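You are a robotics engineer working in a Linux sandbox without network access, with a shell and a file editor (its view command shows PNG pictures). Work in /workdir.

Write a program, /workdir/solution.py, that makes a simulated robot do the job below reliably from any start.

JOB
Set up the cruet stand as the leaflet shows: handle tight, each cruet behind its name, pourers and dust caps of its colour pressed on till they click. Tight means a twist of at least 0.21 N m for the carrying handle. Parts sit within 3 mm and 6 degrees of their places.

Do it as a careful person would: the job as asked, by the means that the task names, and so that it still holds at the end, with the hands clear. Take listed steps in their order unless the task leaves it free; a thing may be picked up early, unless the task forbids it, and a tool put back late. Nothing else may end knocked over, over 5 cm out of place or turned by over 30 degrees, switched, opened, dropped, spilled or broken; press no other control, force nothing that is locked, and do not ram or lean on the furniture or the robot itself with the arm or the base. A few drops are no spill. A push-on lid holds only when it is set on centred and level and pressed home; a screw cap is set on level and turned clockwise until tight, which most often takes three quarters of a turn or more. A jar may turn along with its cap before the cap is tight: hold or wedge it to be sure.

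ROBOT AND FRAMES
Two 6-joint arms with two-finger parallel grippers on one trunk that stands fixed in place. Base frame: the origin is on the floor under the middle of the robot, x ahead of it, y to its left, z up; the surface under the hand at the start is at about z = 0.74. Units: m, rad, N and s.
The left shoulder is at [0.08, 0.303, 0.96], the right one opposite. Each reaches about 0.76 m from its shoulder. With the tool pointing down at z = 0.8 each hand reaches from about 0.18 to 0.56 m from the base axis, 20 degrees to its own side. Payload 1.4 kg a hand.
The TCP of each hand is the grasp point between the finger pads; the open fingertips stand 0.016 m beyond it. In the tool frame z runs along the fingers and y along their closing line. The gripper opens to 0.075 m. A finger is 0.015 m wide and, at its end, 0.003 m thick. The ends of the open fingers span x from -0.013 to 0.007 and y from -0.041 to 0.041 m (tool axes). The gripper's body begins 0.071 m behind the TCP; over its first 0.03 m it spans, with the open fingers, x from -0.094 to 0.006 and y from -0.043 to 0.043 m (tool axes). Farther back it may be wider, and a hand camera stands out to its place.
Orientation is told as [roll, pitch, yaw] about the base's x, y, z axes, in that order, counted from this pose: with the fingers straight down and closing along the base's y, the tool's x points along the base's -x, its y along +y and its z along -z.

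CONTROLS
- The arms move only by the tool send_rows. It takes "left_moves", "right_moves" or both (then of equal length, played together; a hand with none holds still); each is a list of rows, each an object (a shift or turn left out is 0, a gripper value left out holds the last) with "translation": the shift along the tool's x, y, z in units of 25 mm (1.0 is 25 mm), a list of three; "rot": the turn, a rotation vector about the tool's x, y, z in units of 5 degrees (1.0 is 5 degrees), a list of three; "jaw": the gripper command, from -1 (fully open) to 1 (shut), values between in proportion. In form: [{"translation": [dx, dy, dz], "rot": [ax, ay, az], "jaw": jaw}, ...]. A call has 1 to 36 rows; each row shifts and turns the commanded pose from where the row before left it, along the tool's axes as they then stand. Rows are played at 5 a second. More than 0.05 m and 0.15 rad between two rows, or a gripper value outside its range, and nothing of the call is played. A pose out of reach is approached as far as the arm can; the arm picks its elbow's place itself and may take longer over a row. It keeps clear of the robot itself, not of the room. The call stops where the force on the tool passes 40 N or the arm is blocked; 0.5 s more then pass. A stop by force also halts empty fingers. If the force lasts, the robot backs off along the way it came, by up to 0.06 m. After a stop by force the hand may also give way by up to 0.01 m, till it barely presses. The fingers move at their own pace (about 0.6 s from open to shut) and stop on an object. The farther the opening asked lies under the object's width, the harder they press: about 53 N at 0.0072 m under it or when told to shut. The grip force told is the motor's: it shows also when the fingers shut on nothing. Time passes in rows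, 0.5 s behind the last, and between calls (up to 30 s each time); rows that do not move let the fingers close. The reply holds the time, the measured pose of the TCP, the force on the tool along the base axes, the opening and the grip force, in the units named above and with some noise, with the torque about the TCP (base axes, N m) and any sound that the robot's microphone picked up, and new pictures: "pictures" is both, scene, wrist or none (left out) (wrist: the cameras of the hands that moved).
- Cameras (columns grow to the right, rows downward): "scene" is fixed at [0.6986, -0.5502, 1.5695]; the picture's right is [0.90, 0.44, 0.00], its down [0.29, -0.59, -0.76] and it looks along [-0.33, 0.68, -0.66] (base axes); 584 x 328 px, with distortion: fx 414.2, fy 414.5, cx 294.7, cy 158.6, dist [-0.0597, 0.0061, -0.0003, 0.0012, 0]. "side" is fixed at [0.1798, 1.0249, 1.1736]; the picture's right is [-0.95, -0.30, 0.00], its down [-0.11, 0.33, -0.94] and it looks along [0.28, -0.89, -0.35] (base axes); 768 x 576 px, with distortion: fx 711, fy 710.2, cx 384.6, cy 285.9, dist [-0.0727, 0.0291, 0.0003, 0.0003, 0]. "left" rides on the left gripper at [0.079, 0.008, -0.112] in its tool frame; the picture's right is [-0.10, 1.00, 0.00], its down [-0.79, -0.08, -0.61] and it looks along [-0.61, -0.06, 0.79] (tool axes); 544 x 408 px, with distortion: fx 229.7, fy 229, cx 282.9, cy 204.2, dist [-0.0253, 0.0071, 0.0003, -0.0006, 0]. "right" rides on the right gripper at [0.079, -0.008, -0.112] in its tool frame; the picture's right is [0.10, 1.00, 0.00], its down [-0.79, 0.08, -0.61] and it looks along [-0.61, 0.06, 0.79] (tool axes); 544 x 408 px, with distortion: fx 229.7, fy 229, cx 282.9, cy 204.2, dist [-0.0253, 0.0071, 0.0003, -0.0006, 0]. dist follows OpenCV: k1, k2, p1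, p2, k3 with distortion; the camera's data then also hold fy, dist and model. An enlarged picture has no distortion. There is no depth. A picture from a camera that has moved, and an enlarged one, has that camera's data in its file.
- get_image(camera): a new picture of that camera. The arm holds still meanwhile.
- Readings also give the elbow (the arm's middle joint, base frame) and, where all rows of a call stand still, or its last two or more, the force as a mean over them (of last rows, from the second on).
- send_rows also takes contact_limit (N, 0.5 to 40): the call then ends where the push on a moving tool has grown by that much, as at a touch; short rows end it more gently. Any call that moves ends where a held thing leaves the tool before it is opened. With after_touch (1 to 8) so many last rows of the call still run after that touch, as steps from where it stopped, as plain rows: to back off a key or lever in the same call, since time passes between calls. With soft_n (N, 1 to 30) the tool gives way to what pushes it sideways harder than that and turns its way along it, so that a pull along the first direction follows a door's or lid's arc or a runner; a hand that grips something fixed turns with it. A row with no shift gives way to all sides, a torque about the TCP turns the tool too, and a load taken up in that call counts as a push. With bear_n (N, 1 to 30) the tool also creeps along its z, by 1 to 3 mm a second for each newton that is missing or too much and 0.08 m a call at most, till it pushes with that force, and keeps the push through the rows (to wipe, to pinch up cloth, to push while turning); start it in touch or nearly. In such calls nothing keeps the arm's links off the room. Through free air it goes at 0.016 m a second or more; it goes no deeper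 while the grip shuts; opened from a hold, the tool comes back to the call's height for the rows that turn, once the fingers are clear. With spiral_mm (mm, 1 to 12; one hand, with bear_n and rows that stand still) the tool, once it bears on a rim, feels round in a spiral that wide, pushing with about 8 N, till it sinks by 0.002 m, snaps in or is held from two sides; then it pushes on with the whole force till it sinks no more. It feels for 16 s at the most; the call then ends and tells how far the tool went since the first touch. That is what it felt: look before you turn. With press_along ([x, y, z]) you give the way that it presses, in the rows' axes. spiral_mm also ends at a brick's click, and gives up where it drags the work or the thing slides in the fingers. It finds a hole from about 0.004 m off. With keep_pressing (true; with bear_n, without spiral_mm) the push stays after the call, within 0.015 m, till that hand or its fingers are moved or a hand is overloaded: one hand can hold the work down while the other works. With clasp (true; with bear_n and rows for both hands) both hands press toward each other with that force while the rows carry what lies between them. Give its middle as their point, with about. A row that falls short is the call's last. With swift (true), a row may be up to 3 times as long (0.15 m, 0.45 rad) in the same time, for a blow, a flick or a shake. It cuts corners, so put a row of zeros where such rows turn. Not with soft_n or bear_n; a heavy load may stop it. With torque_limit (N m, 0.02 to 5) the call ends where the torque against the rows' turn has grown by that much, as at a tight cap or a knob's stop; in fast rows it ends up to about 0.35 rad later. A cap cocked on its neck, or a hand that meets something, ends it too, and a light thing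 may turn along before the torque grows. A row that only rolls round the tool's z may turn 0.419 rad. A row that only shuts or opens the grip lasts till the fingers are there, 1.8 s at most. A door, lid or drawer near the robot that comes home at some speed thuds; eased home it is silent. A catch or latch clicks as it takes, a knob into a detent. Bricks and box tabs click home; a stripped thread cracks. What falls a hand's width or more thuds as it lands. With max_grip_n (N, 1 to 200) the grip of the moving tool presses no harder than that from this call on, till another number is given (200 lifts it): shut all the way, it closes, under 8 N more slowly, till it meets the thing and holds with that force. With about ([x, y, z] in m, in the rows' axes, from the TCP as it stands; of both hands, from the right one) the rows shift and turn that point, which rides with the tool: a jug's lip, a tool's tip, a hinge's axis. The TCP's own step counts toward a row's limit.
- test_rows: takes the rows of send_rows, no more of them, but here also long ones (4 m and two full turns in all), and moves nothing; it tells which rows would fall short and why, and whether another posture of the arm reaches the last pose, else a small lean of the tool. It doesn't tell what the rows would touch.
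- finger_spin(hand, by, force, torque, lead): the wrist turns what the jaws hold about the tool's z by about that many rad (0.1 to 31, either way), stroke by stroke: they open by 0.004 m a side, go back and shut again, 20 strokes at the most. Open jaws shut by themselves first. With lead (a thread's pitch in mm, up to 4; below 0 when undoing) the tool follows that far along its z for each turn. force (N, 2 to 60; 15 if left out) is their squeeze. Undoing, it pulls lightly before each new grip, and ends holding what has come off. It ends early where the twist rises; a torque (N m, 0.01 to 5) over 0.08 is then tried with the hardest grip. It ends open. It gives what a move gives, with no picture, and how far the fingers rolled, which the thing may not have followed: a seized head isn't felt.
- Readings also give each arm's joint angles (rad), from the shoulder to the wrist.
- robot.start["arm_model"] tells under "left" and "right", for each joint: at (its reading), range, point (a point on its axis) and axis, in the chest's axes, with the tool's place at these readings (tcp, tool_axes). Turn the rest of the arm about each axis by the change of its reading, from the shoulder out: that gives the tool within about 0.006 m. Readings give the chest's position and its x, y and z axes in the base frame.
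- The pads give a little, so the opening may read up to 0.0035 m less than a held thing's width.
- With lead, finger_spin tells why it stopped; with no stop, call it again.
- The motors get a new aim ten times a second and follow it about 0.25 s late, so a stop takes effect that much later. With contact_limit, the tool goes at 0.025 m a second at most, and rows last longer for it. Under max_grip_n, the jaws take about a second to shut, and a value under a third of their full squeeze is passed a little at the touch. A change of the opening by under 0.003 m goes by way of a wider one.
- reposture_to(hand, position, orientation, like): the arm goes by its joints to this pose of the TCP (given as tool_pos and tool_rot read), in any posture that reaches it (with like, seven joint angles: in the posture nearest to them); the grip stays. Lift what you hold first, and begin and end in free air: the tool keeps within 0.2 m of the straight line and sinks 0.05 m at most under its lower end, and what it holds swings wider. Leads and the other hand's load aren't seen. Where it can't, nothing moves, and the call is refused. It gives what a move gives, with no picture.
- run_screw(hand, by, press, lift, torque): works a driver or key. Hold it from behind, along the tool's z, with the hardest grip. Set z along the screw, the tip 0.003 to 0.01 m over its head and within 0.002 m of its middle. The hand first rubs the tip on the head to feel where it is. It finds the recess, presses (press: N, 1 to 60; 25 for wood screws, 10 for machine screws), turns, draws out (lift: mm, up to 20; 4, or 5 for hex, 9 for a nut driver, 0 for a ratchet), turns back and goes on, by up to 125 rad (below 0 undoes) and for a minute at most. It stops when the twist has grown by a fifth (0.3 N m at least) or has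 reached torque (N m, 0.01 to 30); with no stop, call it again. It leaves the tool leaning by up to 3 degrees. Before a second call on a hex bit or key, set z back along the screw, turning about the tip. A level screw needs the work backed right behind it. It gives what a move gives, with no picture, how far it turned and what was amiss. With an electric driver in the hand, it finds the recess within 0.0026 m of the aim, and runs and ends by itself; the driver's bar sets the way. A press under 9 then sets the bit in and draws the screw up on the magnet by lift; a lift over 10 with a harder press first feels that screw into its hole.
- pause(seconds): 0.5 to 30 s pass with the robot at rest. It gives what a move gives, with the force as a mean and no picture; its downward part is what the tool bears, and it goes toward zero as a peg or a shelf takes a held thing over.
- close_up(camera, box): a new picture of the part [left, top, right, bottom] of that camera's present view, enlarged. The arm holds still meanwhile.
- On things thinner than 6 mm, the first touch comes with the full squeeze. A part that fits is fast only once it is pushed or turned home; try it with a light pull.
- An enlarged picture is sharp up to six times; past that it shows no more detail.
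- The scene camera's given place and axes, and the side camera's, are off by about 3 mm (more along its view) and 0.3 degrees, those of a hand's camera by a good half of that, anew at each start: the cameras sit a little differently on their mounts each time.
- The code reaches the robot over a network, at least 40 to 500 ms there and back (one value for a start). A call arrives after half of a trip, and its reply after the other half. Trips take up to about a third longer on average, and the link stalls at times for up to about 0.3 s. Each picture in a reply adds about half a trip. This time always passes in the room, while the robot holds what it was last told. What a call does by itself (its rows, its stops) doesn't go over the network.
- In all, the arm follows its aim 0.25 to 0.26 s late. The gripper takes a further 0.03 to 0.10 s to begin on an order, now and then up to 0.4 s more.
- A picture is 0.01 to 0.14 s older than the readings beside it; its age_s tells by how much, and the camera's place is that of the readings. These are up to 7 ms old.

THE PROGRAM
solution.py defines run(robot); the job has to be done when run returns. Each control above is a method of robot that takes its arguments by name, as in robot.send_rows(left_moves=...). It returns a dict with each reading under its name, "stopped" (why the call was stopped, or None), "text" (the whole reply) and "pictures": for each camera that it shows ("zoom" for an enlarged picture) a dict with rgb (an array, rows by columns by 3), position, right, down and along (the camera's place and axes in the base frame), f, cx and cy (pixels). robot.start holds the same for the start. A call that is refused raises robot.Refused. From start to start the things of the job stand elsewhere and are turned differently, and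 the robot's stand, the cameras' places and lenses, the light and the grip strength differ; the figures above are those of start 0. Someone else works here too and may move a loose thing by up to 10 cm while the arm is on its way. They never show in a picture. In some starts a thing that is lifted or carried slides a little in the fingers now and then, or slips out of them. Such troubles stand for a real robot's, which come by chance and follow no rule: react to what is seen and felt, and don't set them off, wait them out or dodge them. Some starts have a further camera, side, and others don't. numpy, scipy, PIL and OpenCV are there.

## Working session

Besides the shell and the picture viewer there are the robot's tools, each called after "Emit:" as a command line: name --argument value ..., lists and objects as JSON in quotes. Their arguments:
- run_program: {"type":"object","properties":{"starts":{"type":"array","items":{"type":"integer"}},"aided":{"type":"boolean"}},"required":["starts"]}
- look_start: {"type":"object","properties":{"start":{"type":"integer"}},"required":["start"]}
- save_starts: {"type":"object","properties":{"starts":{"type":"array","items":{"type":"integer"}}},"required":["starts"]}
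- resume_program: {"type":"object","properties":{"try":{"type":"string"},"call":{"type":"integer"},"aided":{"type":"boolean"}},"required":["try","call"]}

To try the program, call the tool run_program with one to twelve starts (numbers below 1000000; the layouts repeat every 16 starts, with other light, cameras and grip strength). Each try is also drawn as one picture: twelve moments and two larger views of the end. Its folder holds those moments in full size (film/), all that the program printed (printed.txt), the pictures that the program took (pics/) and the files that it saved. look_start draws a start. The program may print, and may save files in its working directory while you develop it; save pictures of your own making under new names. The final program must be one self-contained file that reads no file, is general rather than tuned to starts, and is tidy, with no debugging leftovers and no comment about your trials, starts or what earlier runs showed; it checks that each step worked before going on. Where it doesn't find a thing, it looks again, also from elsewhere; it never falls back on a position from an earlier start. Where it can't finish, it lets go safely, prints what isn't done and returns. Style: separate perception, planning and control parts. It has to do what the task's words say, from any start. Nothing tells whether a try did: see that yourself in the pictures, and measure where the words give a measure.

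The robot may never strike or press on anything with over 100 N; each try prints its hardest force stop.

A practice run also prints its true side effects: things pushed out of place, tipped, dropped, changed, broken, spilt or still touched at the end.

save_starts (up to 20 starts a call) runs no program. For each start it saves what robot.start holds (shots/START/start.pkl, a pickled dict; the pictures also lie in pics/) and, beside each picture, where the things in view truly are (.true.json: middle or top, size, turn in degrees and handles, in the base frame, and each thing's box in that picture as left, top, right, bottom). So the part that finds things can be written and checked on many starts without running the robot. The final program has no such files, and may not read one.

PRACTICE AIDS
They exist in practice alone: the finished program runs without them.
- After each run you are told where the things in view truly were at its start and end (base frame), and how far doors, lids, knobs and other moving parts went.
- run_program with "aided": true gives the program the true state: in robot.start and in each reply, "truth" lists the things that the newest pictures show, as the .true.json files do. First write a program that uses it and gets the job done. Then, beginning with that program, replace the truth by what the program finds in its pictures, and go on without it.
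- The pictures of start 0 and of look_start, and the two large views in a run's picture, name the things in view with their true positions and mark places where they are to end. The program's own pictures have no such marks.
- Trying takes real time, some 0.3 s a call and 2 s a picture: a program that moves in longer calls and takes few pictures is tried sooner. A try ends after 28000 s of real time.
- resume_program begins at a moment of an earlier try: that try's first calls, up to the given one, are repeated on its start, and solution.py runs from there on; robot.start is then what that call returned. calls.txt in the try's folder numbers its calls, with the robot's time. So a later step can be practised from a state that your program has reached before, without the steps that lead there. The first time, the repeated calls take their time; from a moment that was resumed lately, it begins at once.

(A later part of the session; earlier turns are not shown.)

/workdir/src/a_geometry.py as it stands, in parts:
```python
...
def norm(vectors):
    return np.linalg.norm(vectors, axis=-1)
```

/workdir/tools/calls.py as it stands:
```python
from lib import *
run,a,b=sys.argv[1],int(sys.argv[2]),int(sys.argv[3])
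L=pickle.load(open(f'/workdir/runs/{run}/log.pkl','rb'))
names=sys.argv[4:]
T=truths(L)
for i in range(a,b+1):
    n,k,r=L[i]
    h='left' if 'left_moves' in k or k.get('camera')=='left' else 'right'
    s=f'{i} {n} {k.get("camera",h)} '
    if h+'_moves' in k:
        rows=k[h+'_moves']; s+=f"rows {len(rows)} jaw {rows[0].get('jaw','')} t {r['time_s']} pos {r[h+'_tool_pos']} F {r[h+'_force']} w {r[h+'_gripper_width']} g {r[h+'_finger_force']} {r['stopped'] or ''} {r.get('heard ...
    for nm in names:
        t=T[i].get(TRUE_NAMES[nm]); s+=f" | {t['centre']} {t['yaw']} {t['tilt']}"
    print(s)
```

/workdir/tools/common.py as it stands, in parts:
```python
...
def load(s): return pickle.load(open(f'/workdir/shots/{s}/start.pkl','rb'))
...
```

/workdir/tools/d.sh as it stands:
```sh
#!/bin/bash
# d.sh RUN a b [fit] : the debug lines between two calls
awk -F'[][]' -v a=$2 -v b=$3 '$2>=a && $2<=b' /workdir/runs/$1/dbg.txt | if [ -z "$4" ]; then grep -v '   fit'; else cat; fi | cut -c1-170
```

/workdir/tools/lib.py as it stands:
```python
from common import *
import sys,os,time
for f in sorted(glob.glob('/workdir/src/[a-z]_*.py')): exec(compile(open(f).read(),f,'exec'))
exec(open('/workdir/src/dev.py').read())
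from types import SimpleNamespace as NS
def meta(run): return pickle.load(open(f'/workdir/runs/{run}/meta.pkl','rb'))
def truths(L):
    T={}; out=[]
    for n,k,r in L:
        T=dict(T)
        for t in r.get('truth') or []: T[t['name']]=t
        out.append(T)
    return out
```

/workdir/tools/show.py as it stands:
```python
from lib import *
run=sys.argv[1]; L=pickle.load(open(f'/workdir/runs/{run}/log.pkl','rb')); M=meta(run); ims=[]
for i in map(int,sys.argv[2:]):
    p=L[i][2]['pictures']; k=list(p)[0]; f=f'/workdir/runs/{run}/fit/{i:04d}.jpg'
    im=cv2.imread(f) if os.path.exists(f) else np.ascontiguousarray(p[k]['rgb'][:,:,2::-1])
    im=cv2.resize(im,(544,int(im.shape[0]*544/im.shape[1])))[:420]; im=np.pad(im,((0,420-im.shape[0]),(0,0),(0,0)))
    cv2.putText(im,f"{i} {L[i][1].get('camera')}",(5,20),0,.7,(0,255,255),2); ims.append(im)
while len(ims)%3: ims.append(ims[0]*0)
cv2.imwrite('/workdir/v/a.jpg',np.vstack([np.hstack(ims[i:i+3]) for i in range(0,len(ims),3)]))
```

```bash
cd /workdir && grep -n "SETBACK\|DROPPED" runs/017_start54/dbg.txt | cut -c1-150; echo; n=$(grep "passed its limit" runs/017_start54/dbg.txt | sed 's/\[\([0-9]*\)\].*/\1/'); tools/d.sh 017_start54 $((n-22)) $((n+10)) fit; echo; grep -n "DROPPED red cruet" -A40 runs/017_start56/dbg.txt | cut -c1-200 | head -60
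```

```text
32:[44] DROPPED guard from [0.41 0.12 0.92] to [0.382, 0.143, 0.789] -87.0 46 
33:[44] SETBACK the held thing left the tool (deliberate)
81:[119] DROPPED handle from [ 0.43 -0.12  0.85] to [0.36, -0.122, 0.753] -145.0 86 
82:[119] SETBACK the held thing left the tool (deliberate)
148:[247] SETBACK stopped in row 7 (right hand): the torque grew by the amount asked; the commanded pose is now the measured one
176:[303] SETBACK stopped in row 7 (left hand): the force on the tool passed its limit at 42 N (the readings are from after the stop); the commanded p
208:[361] SETBACK the red cruet is not where it was
226:[394] DROPPED red cruet from [0.34 0.21 0.8 ] to [0.281, 0.244, 0.762] -73.0 90 
227:[394] SETBACK the held thing left the tool (deliberate)
263:[433] SETBACK the red cruet has been put down anew
351:[601] DROPPED green cap from [0.28 0.   0.8 ] to [0.274, -0.015, 0.751] -47.0 0 
352:[601] SETBACK the held thing left the tool (deliberate)
393:[671] DROPPED red cap from [0.34 0.04 0.89] to [0.296, 0.025, 0.751] -61.0 0 
394:[671] SETBACK the held thing left the tool (deliberate)

[284]    fit left green cruet 0.96 [-1.1 -1.9 -0.1] base 1.00 [-1.3 -2.2 -1.4] guard 0.76 [-1.3 -2.1 -1.7]
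[285]    fit right green cruet 0.84 [-0.5 -0.4  2.1] base -1.00 [-0.1 -0.   0.2] guard 0.65 [0.1 0.1 0.1]
[295] press -> 3 0 F [ 0.   3.6 19.2]  green cruet off [-1.1  3.9 59.3] turn [0.1 0.2 0. ] fast False TRUE ([2.5, 1.2, 58.8], 2, 16.0)
[296] press -> 3 1.5 F [-2.9  2.8 16.2]  green cruet off [-2.1  4.5 59.6] turn [-0.2  1.   0. ] fast False TRUE ([1.5, 0.2, 58.8], 2, 16.0)
[297] press -> 3 2.5 F [-1.5  3.3 16.7]  green cruet off [-2.2  4.1 59.5] turn [-0.6  1.7  0. ] fast False TRUE ([0.5, 0.2, 58.8], 2, 16.0)
[301]    fit left green cruet 0.96 [-1.8 -4.4 -0.3] base 0.96 [-6.5 -3.2 -3.7] guard 0.74 [-5.7 -3.3 -4.1]
[302]    fit right green cruet 0.90 [-1.6 -0.8  3.9] base -1.00 [-0.8  0.3  0.3] guard 0.69 [-0.5  0.5  0.1]
[303] SETBACK stopped in row 7 (left hand): the force on the tool passed its limit at 42 N (the readings are from after the stop); the commanded pose is now the measured 
[303] recover False
[308] notice_moves -> []
[311]    fit left green cruet 0.88 [ 0.1 -0.2  0.3] base 1.00 [3.3 0.5 3.7] guard 0.69 [3.  1.  4.1]
[312]    fit right green cruet 0.84 [-0.9 -0.8 -3.2] base 0.95 [-0.4 -0.7 -0.8] guard 0.68 [-0.8 -0.7 -0.3]

152:[269] DROPPED red cruet from [0.44 0.18 0.82] to [0.512, 0.25, 0.799] -125.0 45 
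153-[269] SETBACK the held thing left the tool (deliberate)
154-[269] recover False
155-[276] notice_moves -> ['red cruet']
156-[280] examine red cruet ['side', 'right', 'scene', 'left'] [(0.57, [0.563, -0.156, 0.753], 58), (0.57, [0.561, -0.166, 0.76], 66), (0.46, [0.594, -0.036, 0.771], 73)]
157-[284]    fit side red cruet 0.38 [0. 0. 0.]
158-[284]    fit right red cruet 0.22 [0. 0. 0.]
159-[284]    fit scene red cruet 0.17 [0. 0. 0.]
160-[284]    fit left red cruet -1.00 [0. 0. 0.]
161-[284]    fit side red cruet 0.46 [ 0.2 -0.7  3.1]
162-[284]    fit right red cruet 0.17 [0. 0. 0.]
163-[284]    fit scene red cruet 0.24 [0. 0. 0.]
164-[284]    fit left red cruet 0.22 [0. 0. 0.]
165-[284]    fit side red cruet 0.19 [0. 0. 0.]
166-[284]    fit right red cruet 0.43 [-0.2 -0.8 -3.5]
167-[284]    fit scene red cruet 0.25 [0. 0. 0.]
168-[284]    fit left red cruet 0.43 [ 2.9 13.9 -7.4]
169-[284] examine -> trust -0.42 [ 0.6  -0.03  0.76] 71
170-[284] examine red cruet ['side', 'left', 'scene', 'right'] [(0.53, [0.457, 0.251, 0.762], 90), (0.53, [0.585, 0.255, 0.762], 90), (0.48, [0.461, 0.263, 0.762], 90), (0.48, [0.563, 0.186, 0.762], 9
171-[288]    fit side red cruet 0.14 [0. 0. 0.]
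172-[288]    fit left red cruet 0.34 [0. 0. 0.]
173-[288]    fit scene red cruet 0.30 [0. 0. 0.]
174-[288]    fit right red cruet 0.21 [0. 0. 0.]
175-[288]    fit side red cruet 0.13 [0. 0. 0.]
176-[288]    fit left red cruet 0.34 [0. 0. 0.]
177-[288]    fit scene red cruet 0.58 [15.1 18.   2.8]
178-[288]    fit right red cruet 0.22 [0. 0. 0.]
179-[288]    fit side red cruet 0.40 [0. 0. 0.]
180-[288]    fit left red cruet 0.16 [0. 0. 0.]
181-[288]    fit scene red cruet 0.29 [0. 0. 0.]
182-[288]    fit right red cruet 0.18 [0. 0. 0.]
183-[288]    fit side red cruet 0.23 [0. 0. 0.]
184-[288]    fit left red cruet 0.13 [0. 0. 0.]
185-[288]    fit scene red cruet 0.42 [ 9.1 -0.6 -0.1]
186-[288]    fit right red cruet 0.29 [0. 0. 0.]
187-[288] examine -> trust -0.13 [0.6  0.27 0.76] 105
188-[288] examine red cruet ['side', 'left', 'scene', 'right'] [(0.26, [0.585, 0.083, 0.755], 74)]
189-[292]    fit side red cruet -1.00 [0. 0. 0.]
190-[292]    fit left red cruet 0.30 [0. 0. 0.]
191-[292]    fit scene red cruet 0.32 [0. 0. 0.]
192-[292]    fit right red cruet 0.38 [0. 0. 0.]
```

View /workdir/runs/017_start56/film.png

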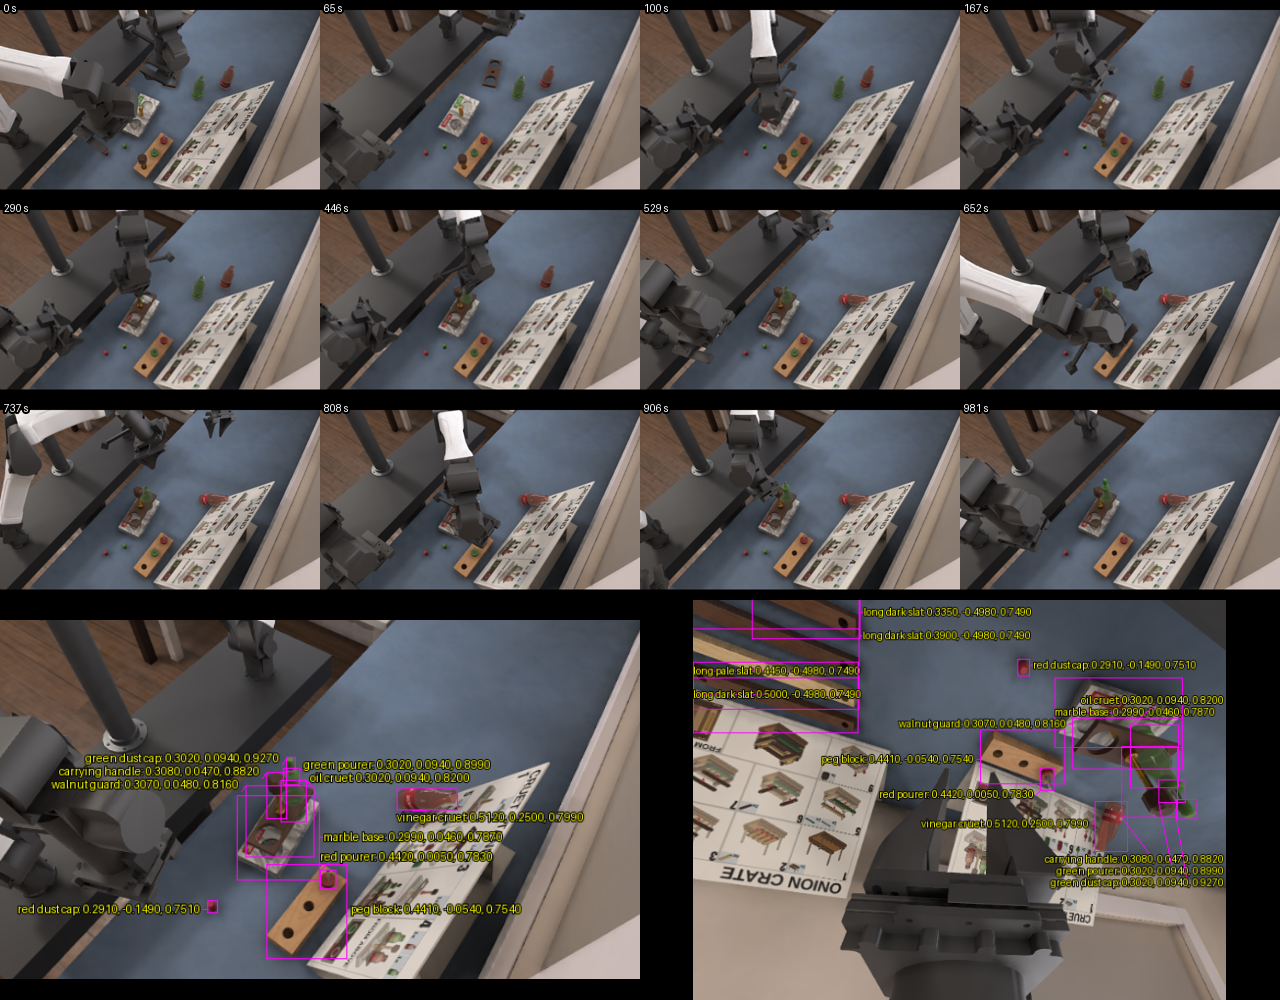

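```bash
cd /workdir && tools/d.sh 017_start54 262 330 fit | cut -c1-160; cd tools; python calls.py 017_start54 283 304 'green cruet' | cut -c1-200; python show.py 017_start54 284 285 301 302 >/dev/null
```

```text
[262]    fit left green cruet 0.98 [-0.3  0.6 -0.3]
[267]    fit left green cruet 0.98 [ 0.2 -0.2  0.7]
[267] pick -> w 0.0242
[271]    fit left green cruet 0.98 [ 0.   0.2 -0.3] base 0.98 [-0.8  1.5 -0.4] guard 0.74 [-0.6  1.2 -0.5]
[272]    fit right green cruet 0.88 [ 1.3 -2.4 -1.6] base -1.00 [ 0.8 -2.7 -2.5] guard 0.74 [ 1.3 -2.3 -2.6]
[272] bring_over -> green cruet off [-1.8 -3.1 85.1] turn [ 0.  -0.5  0. ] fast False TRUE ([-2.5, 1.2, 83.8], 0, 18.0) 
[275]    fit left green cruet 0.95 [ 0.1  0.1 -0.3] base 0.98 [0.3 0.2 0.3] guard 0.79 [0.3 0.3 0.3]
[276]    fit right green cruet 0.86 [-0.4 -0.2  0.6] base -1.00 [-0.3 -0.1  0. ] guard 0.68 [-0.1 -0.  -0. ]
[280] enter -> green cruet off [ 0.7  1.5 60.6] turn [-0.3 -1.6  0. ] fast False TRUE ([2.5, -1.8, 59.8], 1, 18.0) 
[284]    fit left green cruet 0.96 [-1.1 -1.9 -0.1] base 1.00 [-1.3 -2.2 -1.4] guard 0.76 [-1.3 -2.1 -1.7]
[285]    fit right green cruet 0.84 [-0.5 -0.4  2.1] base -1.00 [-0.1 -0.   0.2] guard 0.65 [0.1 0.1 0.1]
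[295] press -> 3 0 F [ 0.   3.6 19.2]  green cruet off [-1.1  3.9 59.3] turn [0.1 0.2 0. ] fast False TRUE ([2.5, 1.2, 58.8], 2, 16.0)
[296] press -> 3 1.5 F [-2.9  2.8 16.2]  green cruet off [-2.1  4.5 59.6] turn [-0.2  1.   0. ] fast False TRUE ([1.5, 0.2, 58.8], 2, 16.0)
[297] press -> 3 2.5 F [-1.5  3.3 16.7]  green cruet off [-2.2  4.1 59.5] turn [-0.6  1.7  0. ] fast False TRUE ([0.5, 0.2, 58.8], 2, 16.0)
[301]    fit left green cruet 0.96 [-1.8 -4.4 -0.3] base 0.96 [-6.5 -3.2 -3.7] guard 0.74 [-5.7 -3.3 -4.1]
[302]    fit right green cruet 0.90 [-1.6 -0.8  3.9] base -1.00 [-0.8  0.3  0.3] guard 0.69 [-0.5  0.5  0.1]
[303] SETBACK stopped in row 7 (left hand): the force on the tool passed its limit at 42 N (the readings are from after the stop); the commanded pose is now the
[303] recover False
[308] notice_moves -> []
[311]    fit left green cruet 0.88 [ 0.1 -0.2  0.3] base 1.00 [3.3 0.5 3.7] guard 0.69 [3.  1.  4.1]
[312]    fit right green cruet 0.84 [-0.9 -0.8 -3.2] base 0.95 [-0.4 -0.7 -0.8] guard 0.68 [-0.8 -0.7 -0.3]
[322] press -> 3 0 F [-2.2  4.2  5.4]  green cruet off [0.4 2.5 4.8] turn [-0.4  0.2  0. ] fast False TRUE ([0.5, -1.8, 1.8], 0, 16.0)
[323] press -> 3 1.5 F [-0.7  2.9  6.4]  green cruet off [0.3 2.7 4.8] turn [-0.5  0.1 -0. ] fast False TRUE ([0.5, -1.8, 1.8], 0, 17.0)
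[324] press -> 3 2.5 F [0.5 3.  6.2]  green cruet off [0.2 2.5 5. ] turn [-0.6 -0.1 -0. ] fast False TRUE ([0.5, -1.8, 1.8], 0, 17.0)
[328]    fit left green cruet 0.73 [ 0.4 -0.4  0.1] base 1.00 [0.6 0.3 2.5] guard 0.77 [0.6 0.4 2.8]
[329]    fit right green cruet 0.93 [-0.2 -0.  -0.6] base 0.95 [-0.1  0.   0. ] guard 0.70 [-0.4  0.1  0. ]
283 send_rows left rows 6 jaw  t 590.4 pos [0.4022, 0.1624, 0.9361] F [-3.9, 4.4, 23.3] w 0.0242 g 58.6   | [0.407, 0.166, 0.88] 17.0 4
284 close_up left  | [0.407, 0.166, 0.88] 17.0 4
285 close_up right  | [0.407, 0.166, 0.88] 17.0 4
286 send_rows left rows 7 jaw  t 593.9 pos [0.4019, 0.1623, 0.9317] F [-4.2, 6.2, 25.3] w 0.0242 g 58.1   | [0.407, 0.167, 0.88] 17.0 4
287 send_rows left rows 6 jaw  t 595.9 pos [0.4006, 0.1615, 0.9307] F [-4.8, 6.7, 29.3] w 0.0242 g 58.1   | [0.407, 0.166, 0.88] 17.0 4
288 send_rows left rows 6 jaw  t 597.8 pos [0.3997, 0.1629, 0.9294] F [-5.6, 5.2, 29.6] w 0.0242 g 58.1   | [0.407, 0.167, 0.88] 17.0 4
289 send_rows left rows 6 jaw  t 599.8 pos [0.4002, 0.1637, 0.929] F [-5.1, 6.3, 31.1] w 0.0242 g 57.8   | [0.407, 0.167, 0.879] 17.0 4
290 send_rows left rows 6 jaw  t 601.7 pos [0.4001, 0.1638, 0.9285] F [-4.6, 7.5, 33.6] w 0.0242 g 57.9   | [0.407, 0.167, 0.879] 17.0 4
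291 send_rows left rows 6 jaw  t 603.7 pos [0.3995, 0.1624, 0.9286] F [-5.3, 7.1, 34.6] w 0.0242 g 57.7   | [0.407, 0.167, 0.88] 17.0 4
292 send_rows left rows 6 jaw  t 605.6 pos [0.3995, 0.1618, 0.9286] F [-4.6, 7.3, 37.1] w 0.0242 g 58.4   | [0.407, 0.167, 0.88] 17.0 4
293 send_rows left rows 6 jaw  t 607.7 pos [0.4002, 0.1643, 0.928] F [-9.1, 9.0, 35.4] w 0.0242 g 58.3   | [0.407, 0.168, 0.879] 17.0 5
294 send_rows left rows 3 jaw  t 609.1 pos [0.4075, 0.1616, 0.9292] F [-6.7, 7.8, 36.6] w 0.0242 g 57.7   | [0.411, 0.167, 0.881] 16.0 2
295 send_rows left rows 3 jaw  t 610.4 pos [0.4085, 0.1616, 0.937] F [0.0, 3.6, 19.2] w 0.0242 g 58.0   | [0.411, 0.167, 0.88] 16.0 2
296 send_rows left rows 14 jaw  t 614.0 pos [0.4069, 0.1612, 0.9369] F [-2.9, 2.8, 16.2] w 0.0242 g 58.2   | [0.41, 0.166, 0.88] 16.0 2
297 send_rows left rows 14 jaw  t 617.5 pos [0.4047, 0.1603, 0.9367] F [-1.5, 3.3, 16.7] w 0.0242 g 58.0   | [0.409, 0.166, 0.88] 16.0 2
298 send_rows left rows 10 jaw  t 620.2 pos [0.3993, 0.162, 0.9286] F [-4.0, 6.6, 38.6] w 0.0242 g 58.0   | [0.407, 0.167, 0.88] 16.0 4
299 send_rows left rows 5 jaw  t 622.0 pos [0.3994, 0.1632, 0.928] F [-7.9, 8.0, 34.5] w 0.0242 g 58.1   | [0.407, 0.167, 0.879] 16.0 4
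300 send_rows left rows 5 jaw  t 623.7 pos [0.3994, 0.1637, 0.9281] F [-5.9, 6.9, 35.6] w 0.0242 g 57.9   | [0.407, 0.168, 0.879] 16.0 5
301 close_up left  | [0.407, 0.168, 0.879] 16.0 5
302 close_up right  | [0.407, 0.168, 0.879] 16.0 5
303 send_rows left rows 7 jaw  t 627.4 pos [0.3989, 0.1636, 0.9329] F [1.1, 0.0, 0.7] w 0.0242 g 58.2 stopped in row 7 (left hand): the force on the tool passed its limit at 42 N (the readings are fro
304 send_rows left rows 2 jaw  t 628.6 pos [0.4005, 0.159, 0.9043] F [2.0, 1.1, 0.6] w 0.0242 g 58.0   | [0.407, 0.165, 0.847] 16.0 3
```

View /workdir/v/a.jpg

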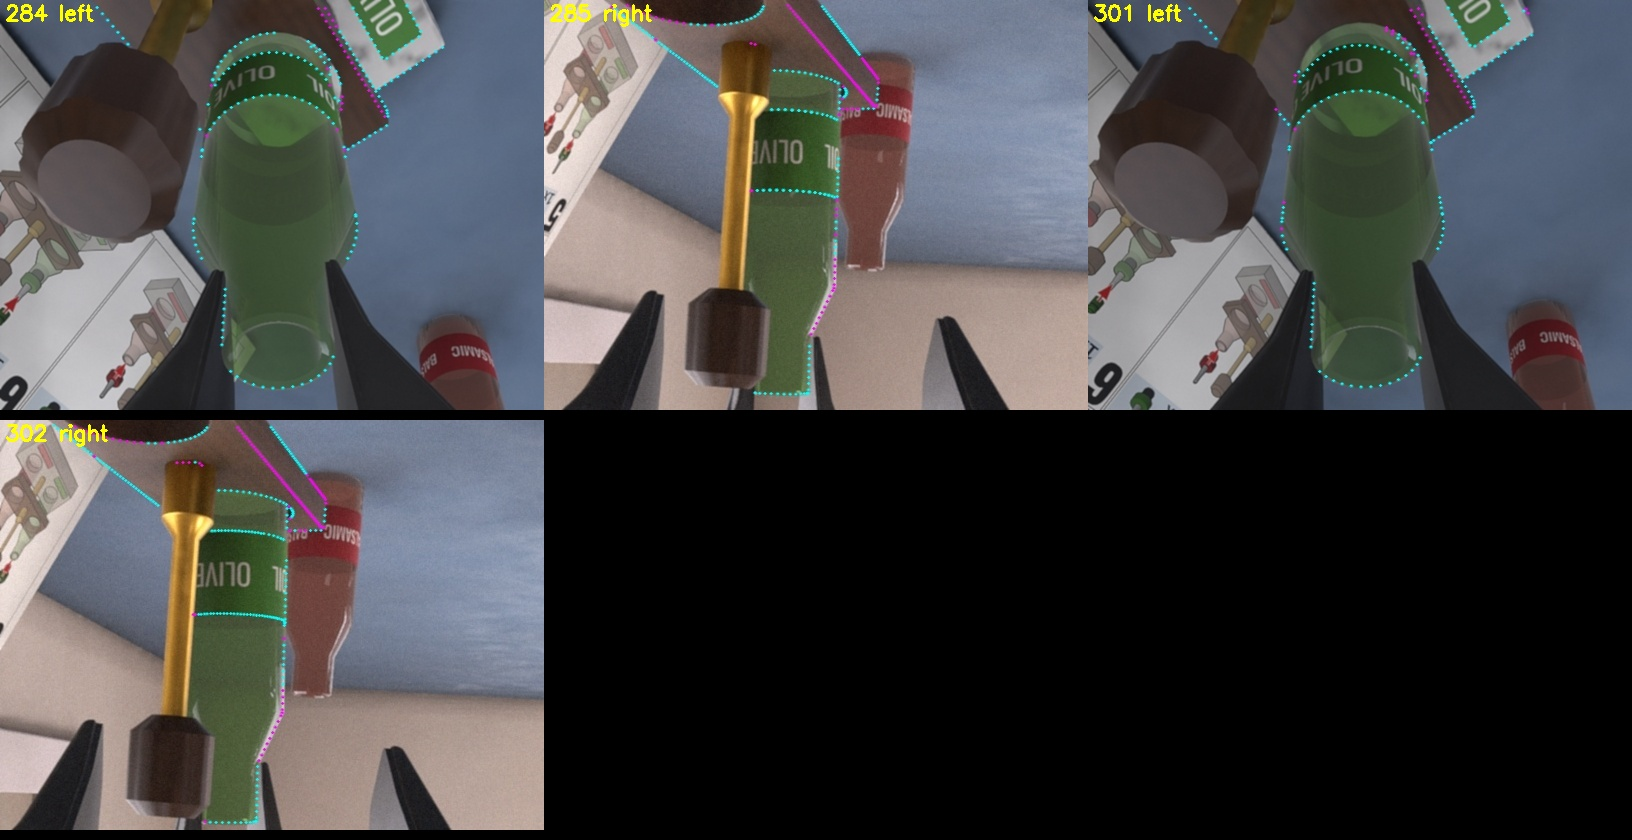

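```bash
cd /workdir/tools && cat > /tmp/y.py <<'E'
import pickle,glob,numpy as np
for f in sorted(glob.glob('/workdir/runs/014_*/log.pkl')):
    L=pickle.load(open(f,'rb')); F=[]
    for n,k,r in L:
        if n=='send_rows':
            h='left' if 'left_moves' in k else 'right'
            if r[h+'_finger_force']<5 and len(k[h+'_moves'])>1: F.append(r[h+'_force'])
    F=np.array(F); n=np.linalg.norm(F,axis=1)
    print(f.split('/')[-2],len(F),np.percentile(n,[50,90,99,100]).round(1),'Fz',np.percentile(F[:,2],[1,50,99]).round(1))
E
python /tmp/y.py
```

```text
014_start32 82 [2.9 7.  9.3 9.3] Fz [-3.7 -0.4  2. ]
014_start33 91 [ 3.6  8.8  9.7 10.5] Fz [-3.2 -0.8  2.3]
014_start35 86 [3.2 7.2 9.1 9.3] Fz [-2.7 -0.2  2. ]
014_start36 119 [ 2.6  6.   8.6 10.1] Fz [-2.8 -0.1  2.5]
014_start37 79 [ 2.6  7.1 10.2 10.7] Fz [-4.1 -0.8  2.6]
014_start39 78 [ 3.2  6.8  9.6 10.3] Fz [-3.2 -0.4  2.4]
014_start41 82 [3.1 8.  9.2 9.4] Fz [-3.3 -0.5  3.2]
014_start42 84 [ 2.7  7.5  9.6 10.5] Fz [-2.8 -0.4  2.2]
014_start44 78 [2.8 7.8 8.9 9.3] Fz [-3.8 -0.3  2.8]
014_start45 77 [ 2.8  5.8  9.1 10.9] Fz [-3.   0.   2.5]
014_start46 84 [3.2 7.6 9.1 9.9] Fz [-3.1 -0.1  2.2]
014_start47 49 [4.7 8.5 9.8 9.9] Fz [-2.7 -1.   2.1]
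```

```bash
cd /workdir && tools/d.sh 017_start51 30 119 | cut -c1-170 | head -60; cd tools;  python calls.py 017_start51 36 75 'guard' | cut -c1-170
```

```text
[39] pick -> w 0.0574
[40] SETBACK stopped in row 3 (left hand): the held thing left the tool; the commanded pose is now the measured one
[40] recover False
[47] notice_moves -> ['guard']
[51] examine guard ['left', 'side', 'right', 'scene'] [(2.01, [0.36, 0.073, 0.74], 6), (1.99, [0.358, 0.073, 0.741], 3), (1.95, [0.358, 0.074, 0.741], 8), (1.92, [0.357, 
[55] examine -> trust 2.10 [0.36 0.08 0.74] 0
[55] find_again -> guard  [0.36 0.08 0.74] lean 0 err [-0.8 -1.3  0. ]
[55] pick guard right tilt 0.60 width 0.058 cost 0.26
[59] notice_moves -> []
[71] pick -> w 0.0572
[72] SETBACK stopped in row 8 (right hand): the held thing left the tool; the commanded pose is now the measured one
[72] recover False
[79] notice_moves -> ['guard']
[83] examine guard ['right', 'side', 'left', 'scene'] [(1.76, [0.414, 0.051, 0.74], 2), (1.75, [0.415, 0.052, 0.74], 0), (1.72, [0.413, 0.051, 0.74], 3), (1.68, [0.415, 0
[87] examine -> trust 2.21 [0.41 0.05 0.74] 0
[87] find_again -> guard  [0.41 0.05 0.74] lean 0 err [-0.8 -0.8  0. ]
[87] SETBACK the guard cannot be reached
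[93] notice_moves -> ['guard']
[97] examine guard ['side', 'left', 'right', 'scene'] [(2.09, [0.415, 0.051, 0.74], 0), (1.8, [0.415, 0.048, 0.741], 3), (1.79, [0.417, 0.049, 0.74], 0), (1.77, [0.414, 0
[101] examine -> trust 2.27 [0.41 0.05 0.74] 0
[101] find_again -> guard  [0.41 0.05 0.74] lean 0 err [-0.5 -1.2  0. ]
[101] SETBACK the guard cannot be reached
[107] notice_moves -> ['guard']
[111] examine guard ['side', 'left', 'right', 'scene'] [(2.07, [0.415, 0.051, 0.74], 0), (1.75, [0.414, 0.049, 0.742], 7), (1.75, [0.414, 0.05, 0.743], 3), (1.73, [0.415,
[115] examine -> trust 2.25 [0.41 0.05 0.74] 0
[115] find_again -> guard  [0.41 0.05 0.74] lean 0 err [-0.6 -1.3  0. ]
[115] SETBACK the guard cannot be reached
[117] mount -> 
[117] GIVEN UP guard [0.416, 0.052, 0.746] 84.0 0
[119] inspect -> ['guard', 'handle', 'green cruet', 'red cruet', 'green pourer', 'red pourer', 'green cap', 'red cap']
36 send_rows left rows 1 jaw  t 68.6 pos [0.3625, 0.0744, 0.7622] F [-4.3, 2.7, 1.7] w 0.075 g 0.1   | [0.367, 0.075, 0.746] 75.0 0
37 send_rows left rows 1 jaw 1.0 t 70.2 pos [0.363, 0.0735, 0.7625] F [-1.9, 0.8, 0.4] w 0.0574 g 55.9   | [0.367, 0.075, 0.746] 75.0 0
38 send_rows left rows 5 jaw  t 71.8 pos [0.3628, 0.0744, 0.7803] F [0.2, 0.1, -1.1] w 0.0574 g 56.1   | [0.365, 0.075, 0.763] 75.0 0
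39 close_up left  | [0.365, 0.075, 0.764] 75.0 0
40 send_rows left rows 3 jaw  t 74.3 pos [0.362, 0.0764, 0.8429] F [-0.1, -0.6, 0.1] w 0.0 g 43.4 stopped in row 3 (left hand): the held thing left the tool; the commande
41 send_rows left rows 2 jaw  t 75.3 pos [0.3616, 0.0764, 0.843] F [0.3, -0.3, 0.1] w 0.0 g 42.6   | [0.36, 0.077, 0.746] 73.0 0
42 send_rows left rows 1 jaw -0.8666666666666669 t 76.6 pos [0.3615, 0.0759, 0.8428] F [2.1, -1.6, -0.5] w 0.07 g 0.0   | [0.36, 0.077, 0.746] 73.0 0
43 send_rows left rows 6 jaw  t 78.4 pos [0.3622, 0.0841, 0.8869] F [-0.2, 0.0, -1.8] w 0.07 g 0.1   | [0.36, 0.077, 0.746] 73.0 0
44 get_image scene  | [0.36, 0.077, 0.746] 73.0 0
45 get_image side  | [0.36, 0.077, 0.746] 73.0 0
46 get_image left  | [0.36, 0.077, 0.746] 73.0 0
47 get_image right  | [0.36, 0.077, 0.746] 73.0 0
48 get_image scene  | [0.36, 0.077, 0.746] 73.0 0
49 get_image side  | [0.36, 0.077, 0.746] 73.0 0
50 get_image left  | [0.36, 0.077, 0.746] 73.0 0
51 get_image right  | [0.36, 0.077, 0.746] 73.0 0
52 close_up left  | [0.36, 0.077, 0.746] 73.0 0
53 close_up side  | [0.36, 0.077, 0.746] 73.0 0
54 close_up right  | [0.36, 0.077, 0.746] 73.0 0
55 close_up scene  | [0.36, 0.077, 0.746] 73.0 0
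56 send_rows left rows 17 jaw  t 115.3 pos [0.2759, 0.2975, 1.0004] F [-2.1, -0.4, -2.5] w 0.07 g 0.1   | [0.36, 0.077, 0.746] 73.0 0
57 send_rows right rows 1 jaw -1.0 t 116.2 pos [0.2572, -0.2962, 0.9997] F [0.6, -0.6, 0.0] w 0.075 g 0.1   | [0.36, 0.077, 0.746] 73.0 0
58 send_rows right rows 20 jaw  t 120.8 pos [0.3557, 0.0457, 0.9005] F [-1.9, -2.1, -0.8] w 0.075 g 0.0   | [0.36, 0.077, 0.746] 73.0 0
59 get_image right  | [0.36, 0.077, 0.746] 73.0 0
60 send_rows right rows 4 jaw  t 123.5 pos [0.3567, 0.0516, 0.7993] F [1.1, -0.1, 1.4] w 0.075 g 0.1   | [0.36, 0.077, 0.746] 73.0 0
61 close_up right  | [0.36, 0.077, 0.746] 73.0 0
62 send_rows right rows 3 jaw  t 125.0 pos [0.3562, 0.0588, 0.7729] F [-0.8, -1.7, 0.8] w 0.075 g 0.0   | [0.36, 0.077, 0.746] 73.0 0
63 send_rows right rows 1 jaw  t 125.9 pos [0.3575, 0.0601, 0.7714] F [-2.1, -1.6, 0.8] w 0.075 g 0.1   | [0.36, 0.077, 0.746] 73.0 0
64 send_rows right rows 1 jaw  t 126.7 pos [0.3553, 0.0593, 0.7693] F [0.0, 0.5, 0.4] w 0.075 g 0.1   | [0.36, 0.077, 0.746] 73.0 0
65 close_up right  | [0.36, 0.077, 0.746] 73.0 0
66 send_rows right rows 2 jaw  t 128.2 pos [0.3577, 0.0628, 0.7591] F [-1.9, -0.9, 1.4] w 0.075 g 0.0   | [0.36, 0.077, 0.746] 73.0 0
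67 send_rows right rows 1 jaw  t 129.1 pos [0.3579, 0.0646, 0.7587] F [-0.1, -1.7, 1.1] w 0.075 g 0.0   | [0.36, 0.077, 0.746] 73.0 0
68 send_rows right rows 1 jaw  t 129.9 pos [0.357, 0.0631, 0.755] F [-1.5, -0.9, 1.9] w 0.075 g 0.0   | [0.36, 0.077, 0.746] 73.0 0
69 send_rows right rows 1 jaw 1.0 t 131.4 pos [0.3568, 0.0636, 0.7552] F [-0.1, -0.9, 1.6] w 0.0572 g 56.1   | [0.359, 0.078, 0.746] 73.0 0
70 send_rows right rows 5 jaw  t 133.1 pos [0.3564, 0.0624, 0.7706] F [1.2, 0.0, -2.5] w 0.0572 g 55.8   | [0.357, 0.077, 0.761] 73.0 0
71 close_up right  | [0.357, 0.077, 0.761] 73.0 0
72 send_rows right rows 8 jaw  t 136.0 pos [0.4692, 0.0253, 0.9184] F [-1.4, -0.3, -1.3] w 0.0 g 42.7 stopped in row 8 (right hand): the held thing left the tool; the com
73 send_rows right rows 2 jaw  t 137.1 pos [0.4675, 0.0264, 0.918] F [-1.4, -0.9, -0.6] w 0.0 g 42.4   | [0.416, 0.052, 0.746] 84.0 0
74 send_rows right rows 1 jaw -0.8666666666666669 t 138.3 pos [0.4673, 0.0267, 0.92] F [-1.4, -1.1, -0.7] w 0.07 g 0.1   | [0.416, 0.052, 0.746] 84.0 0
75 send_rows right rows 6 jaw  t 140.2 pos [0.4625, 0.016, 0.9596] F [-4.2, -2.1, -3.0] w 0.07 g 0.1   | [0.416, 0.052, 0.746] 84.0 0
```

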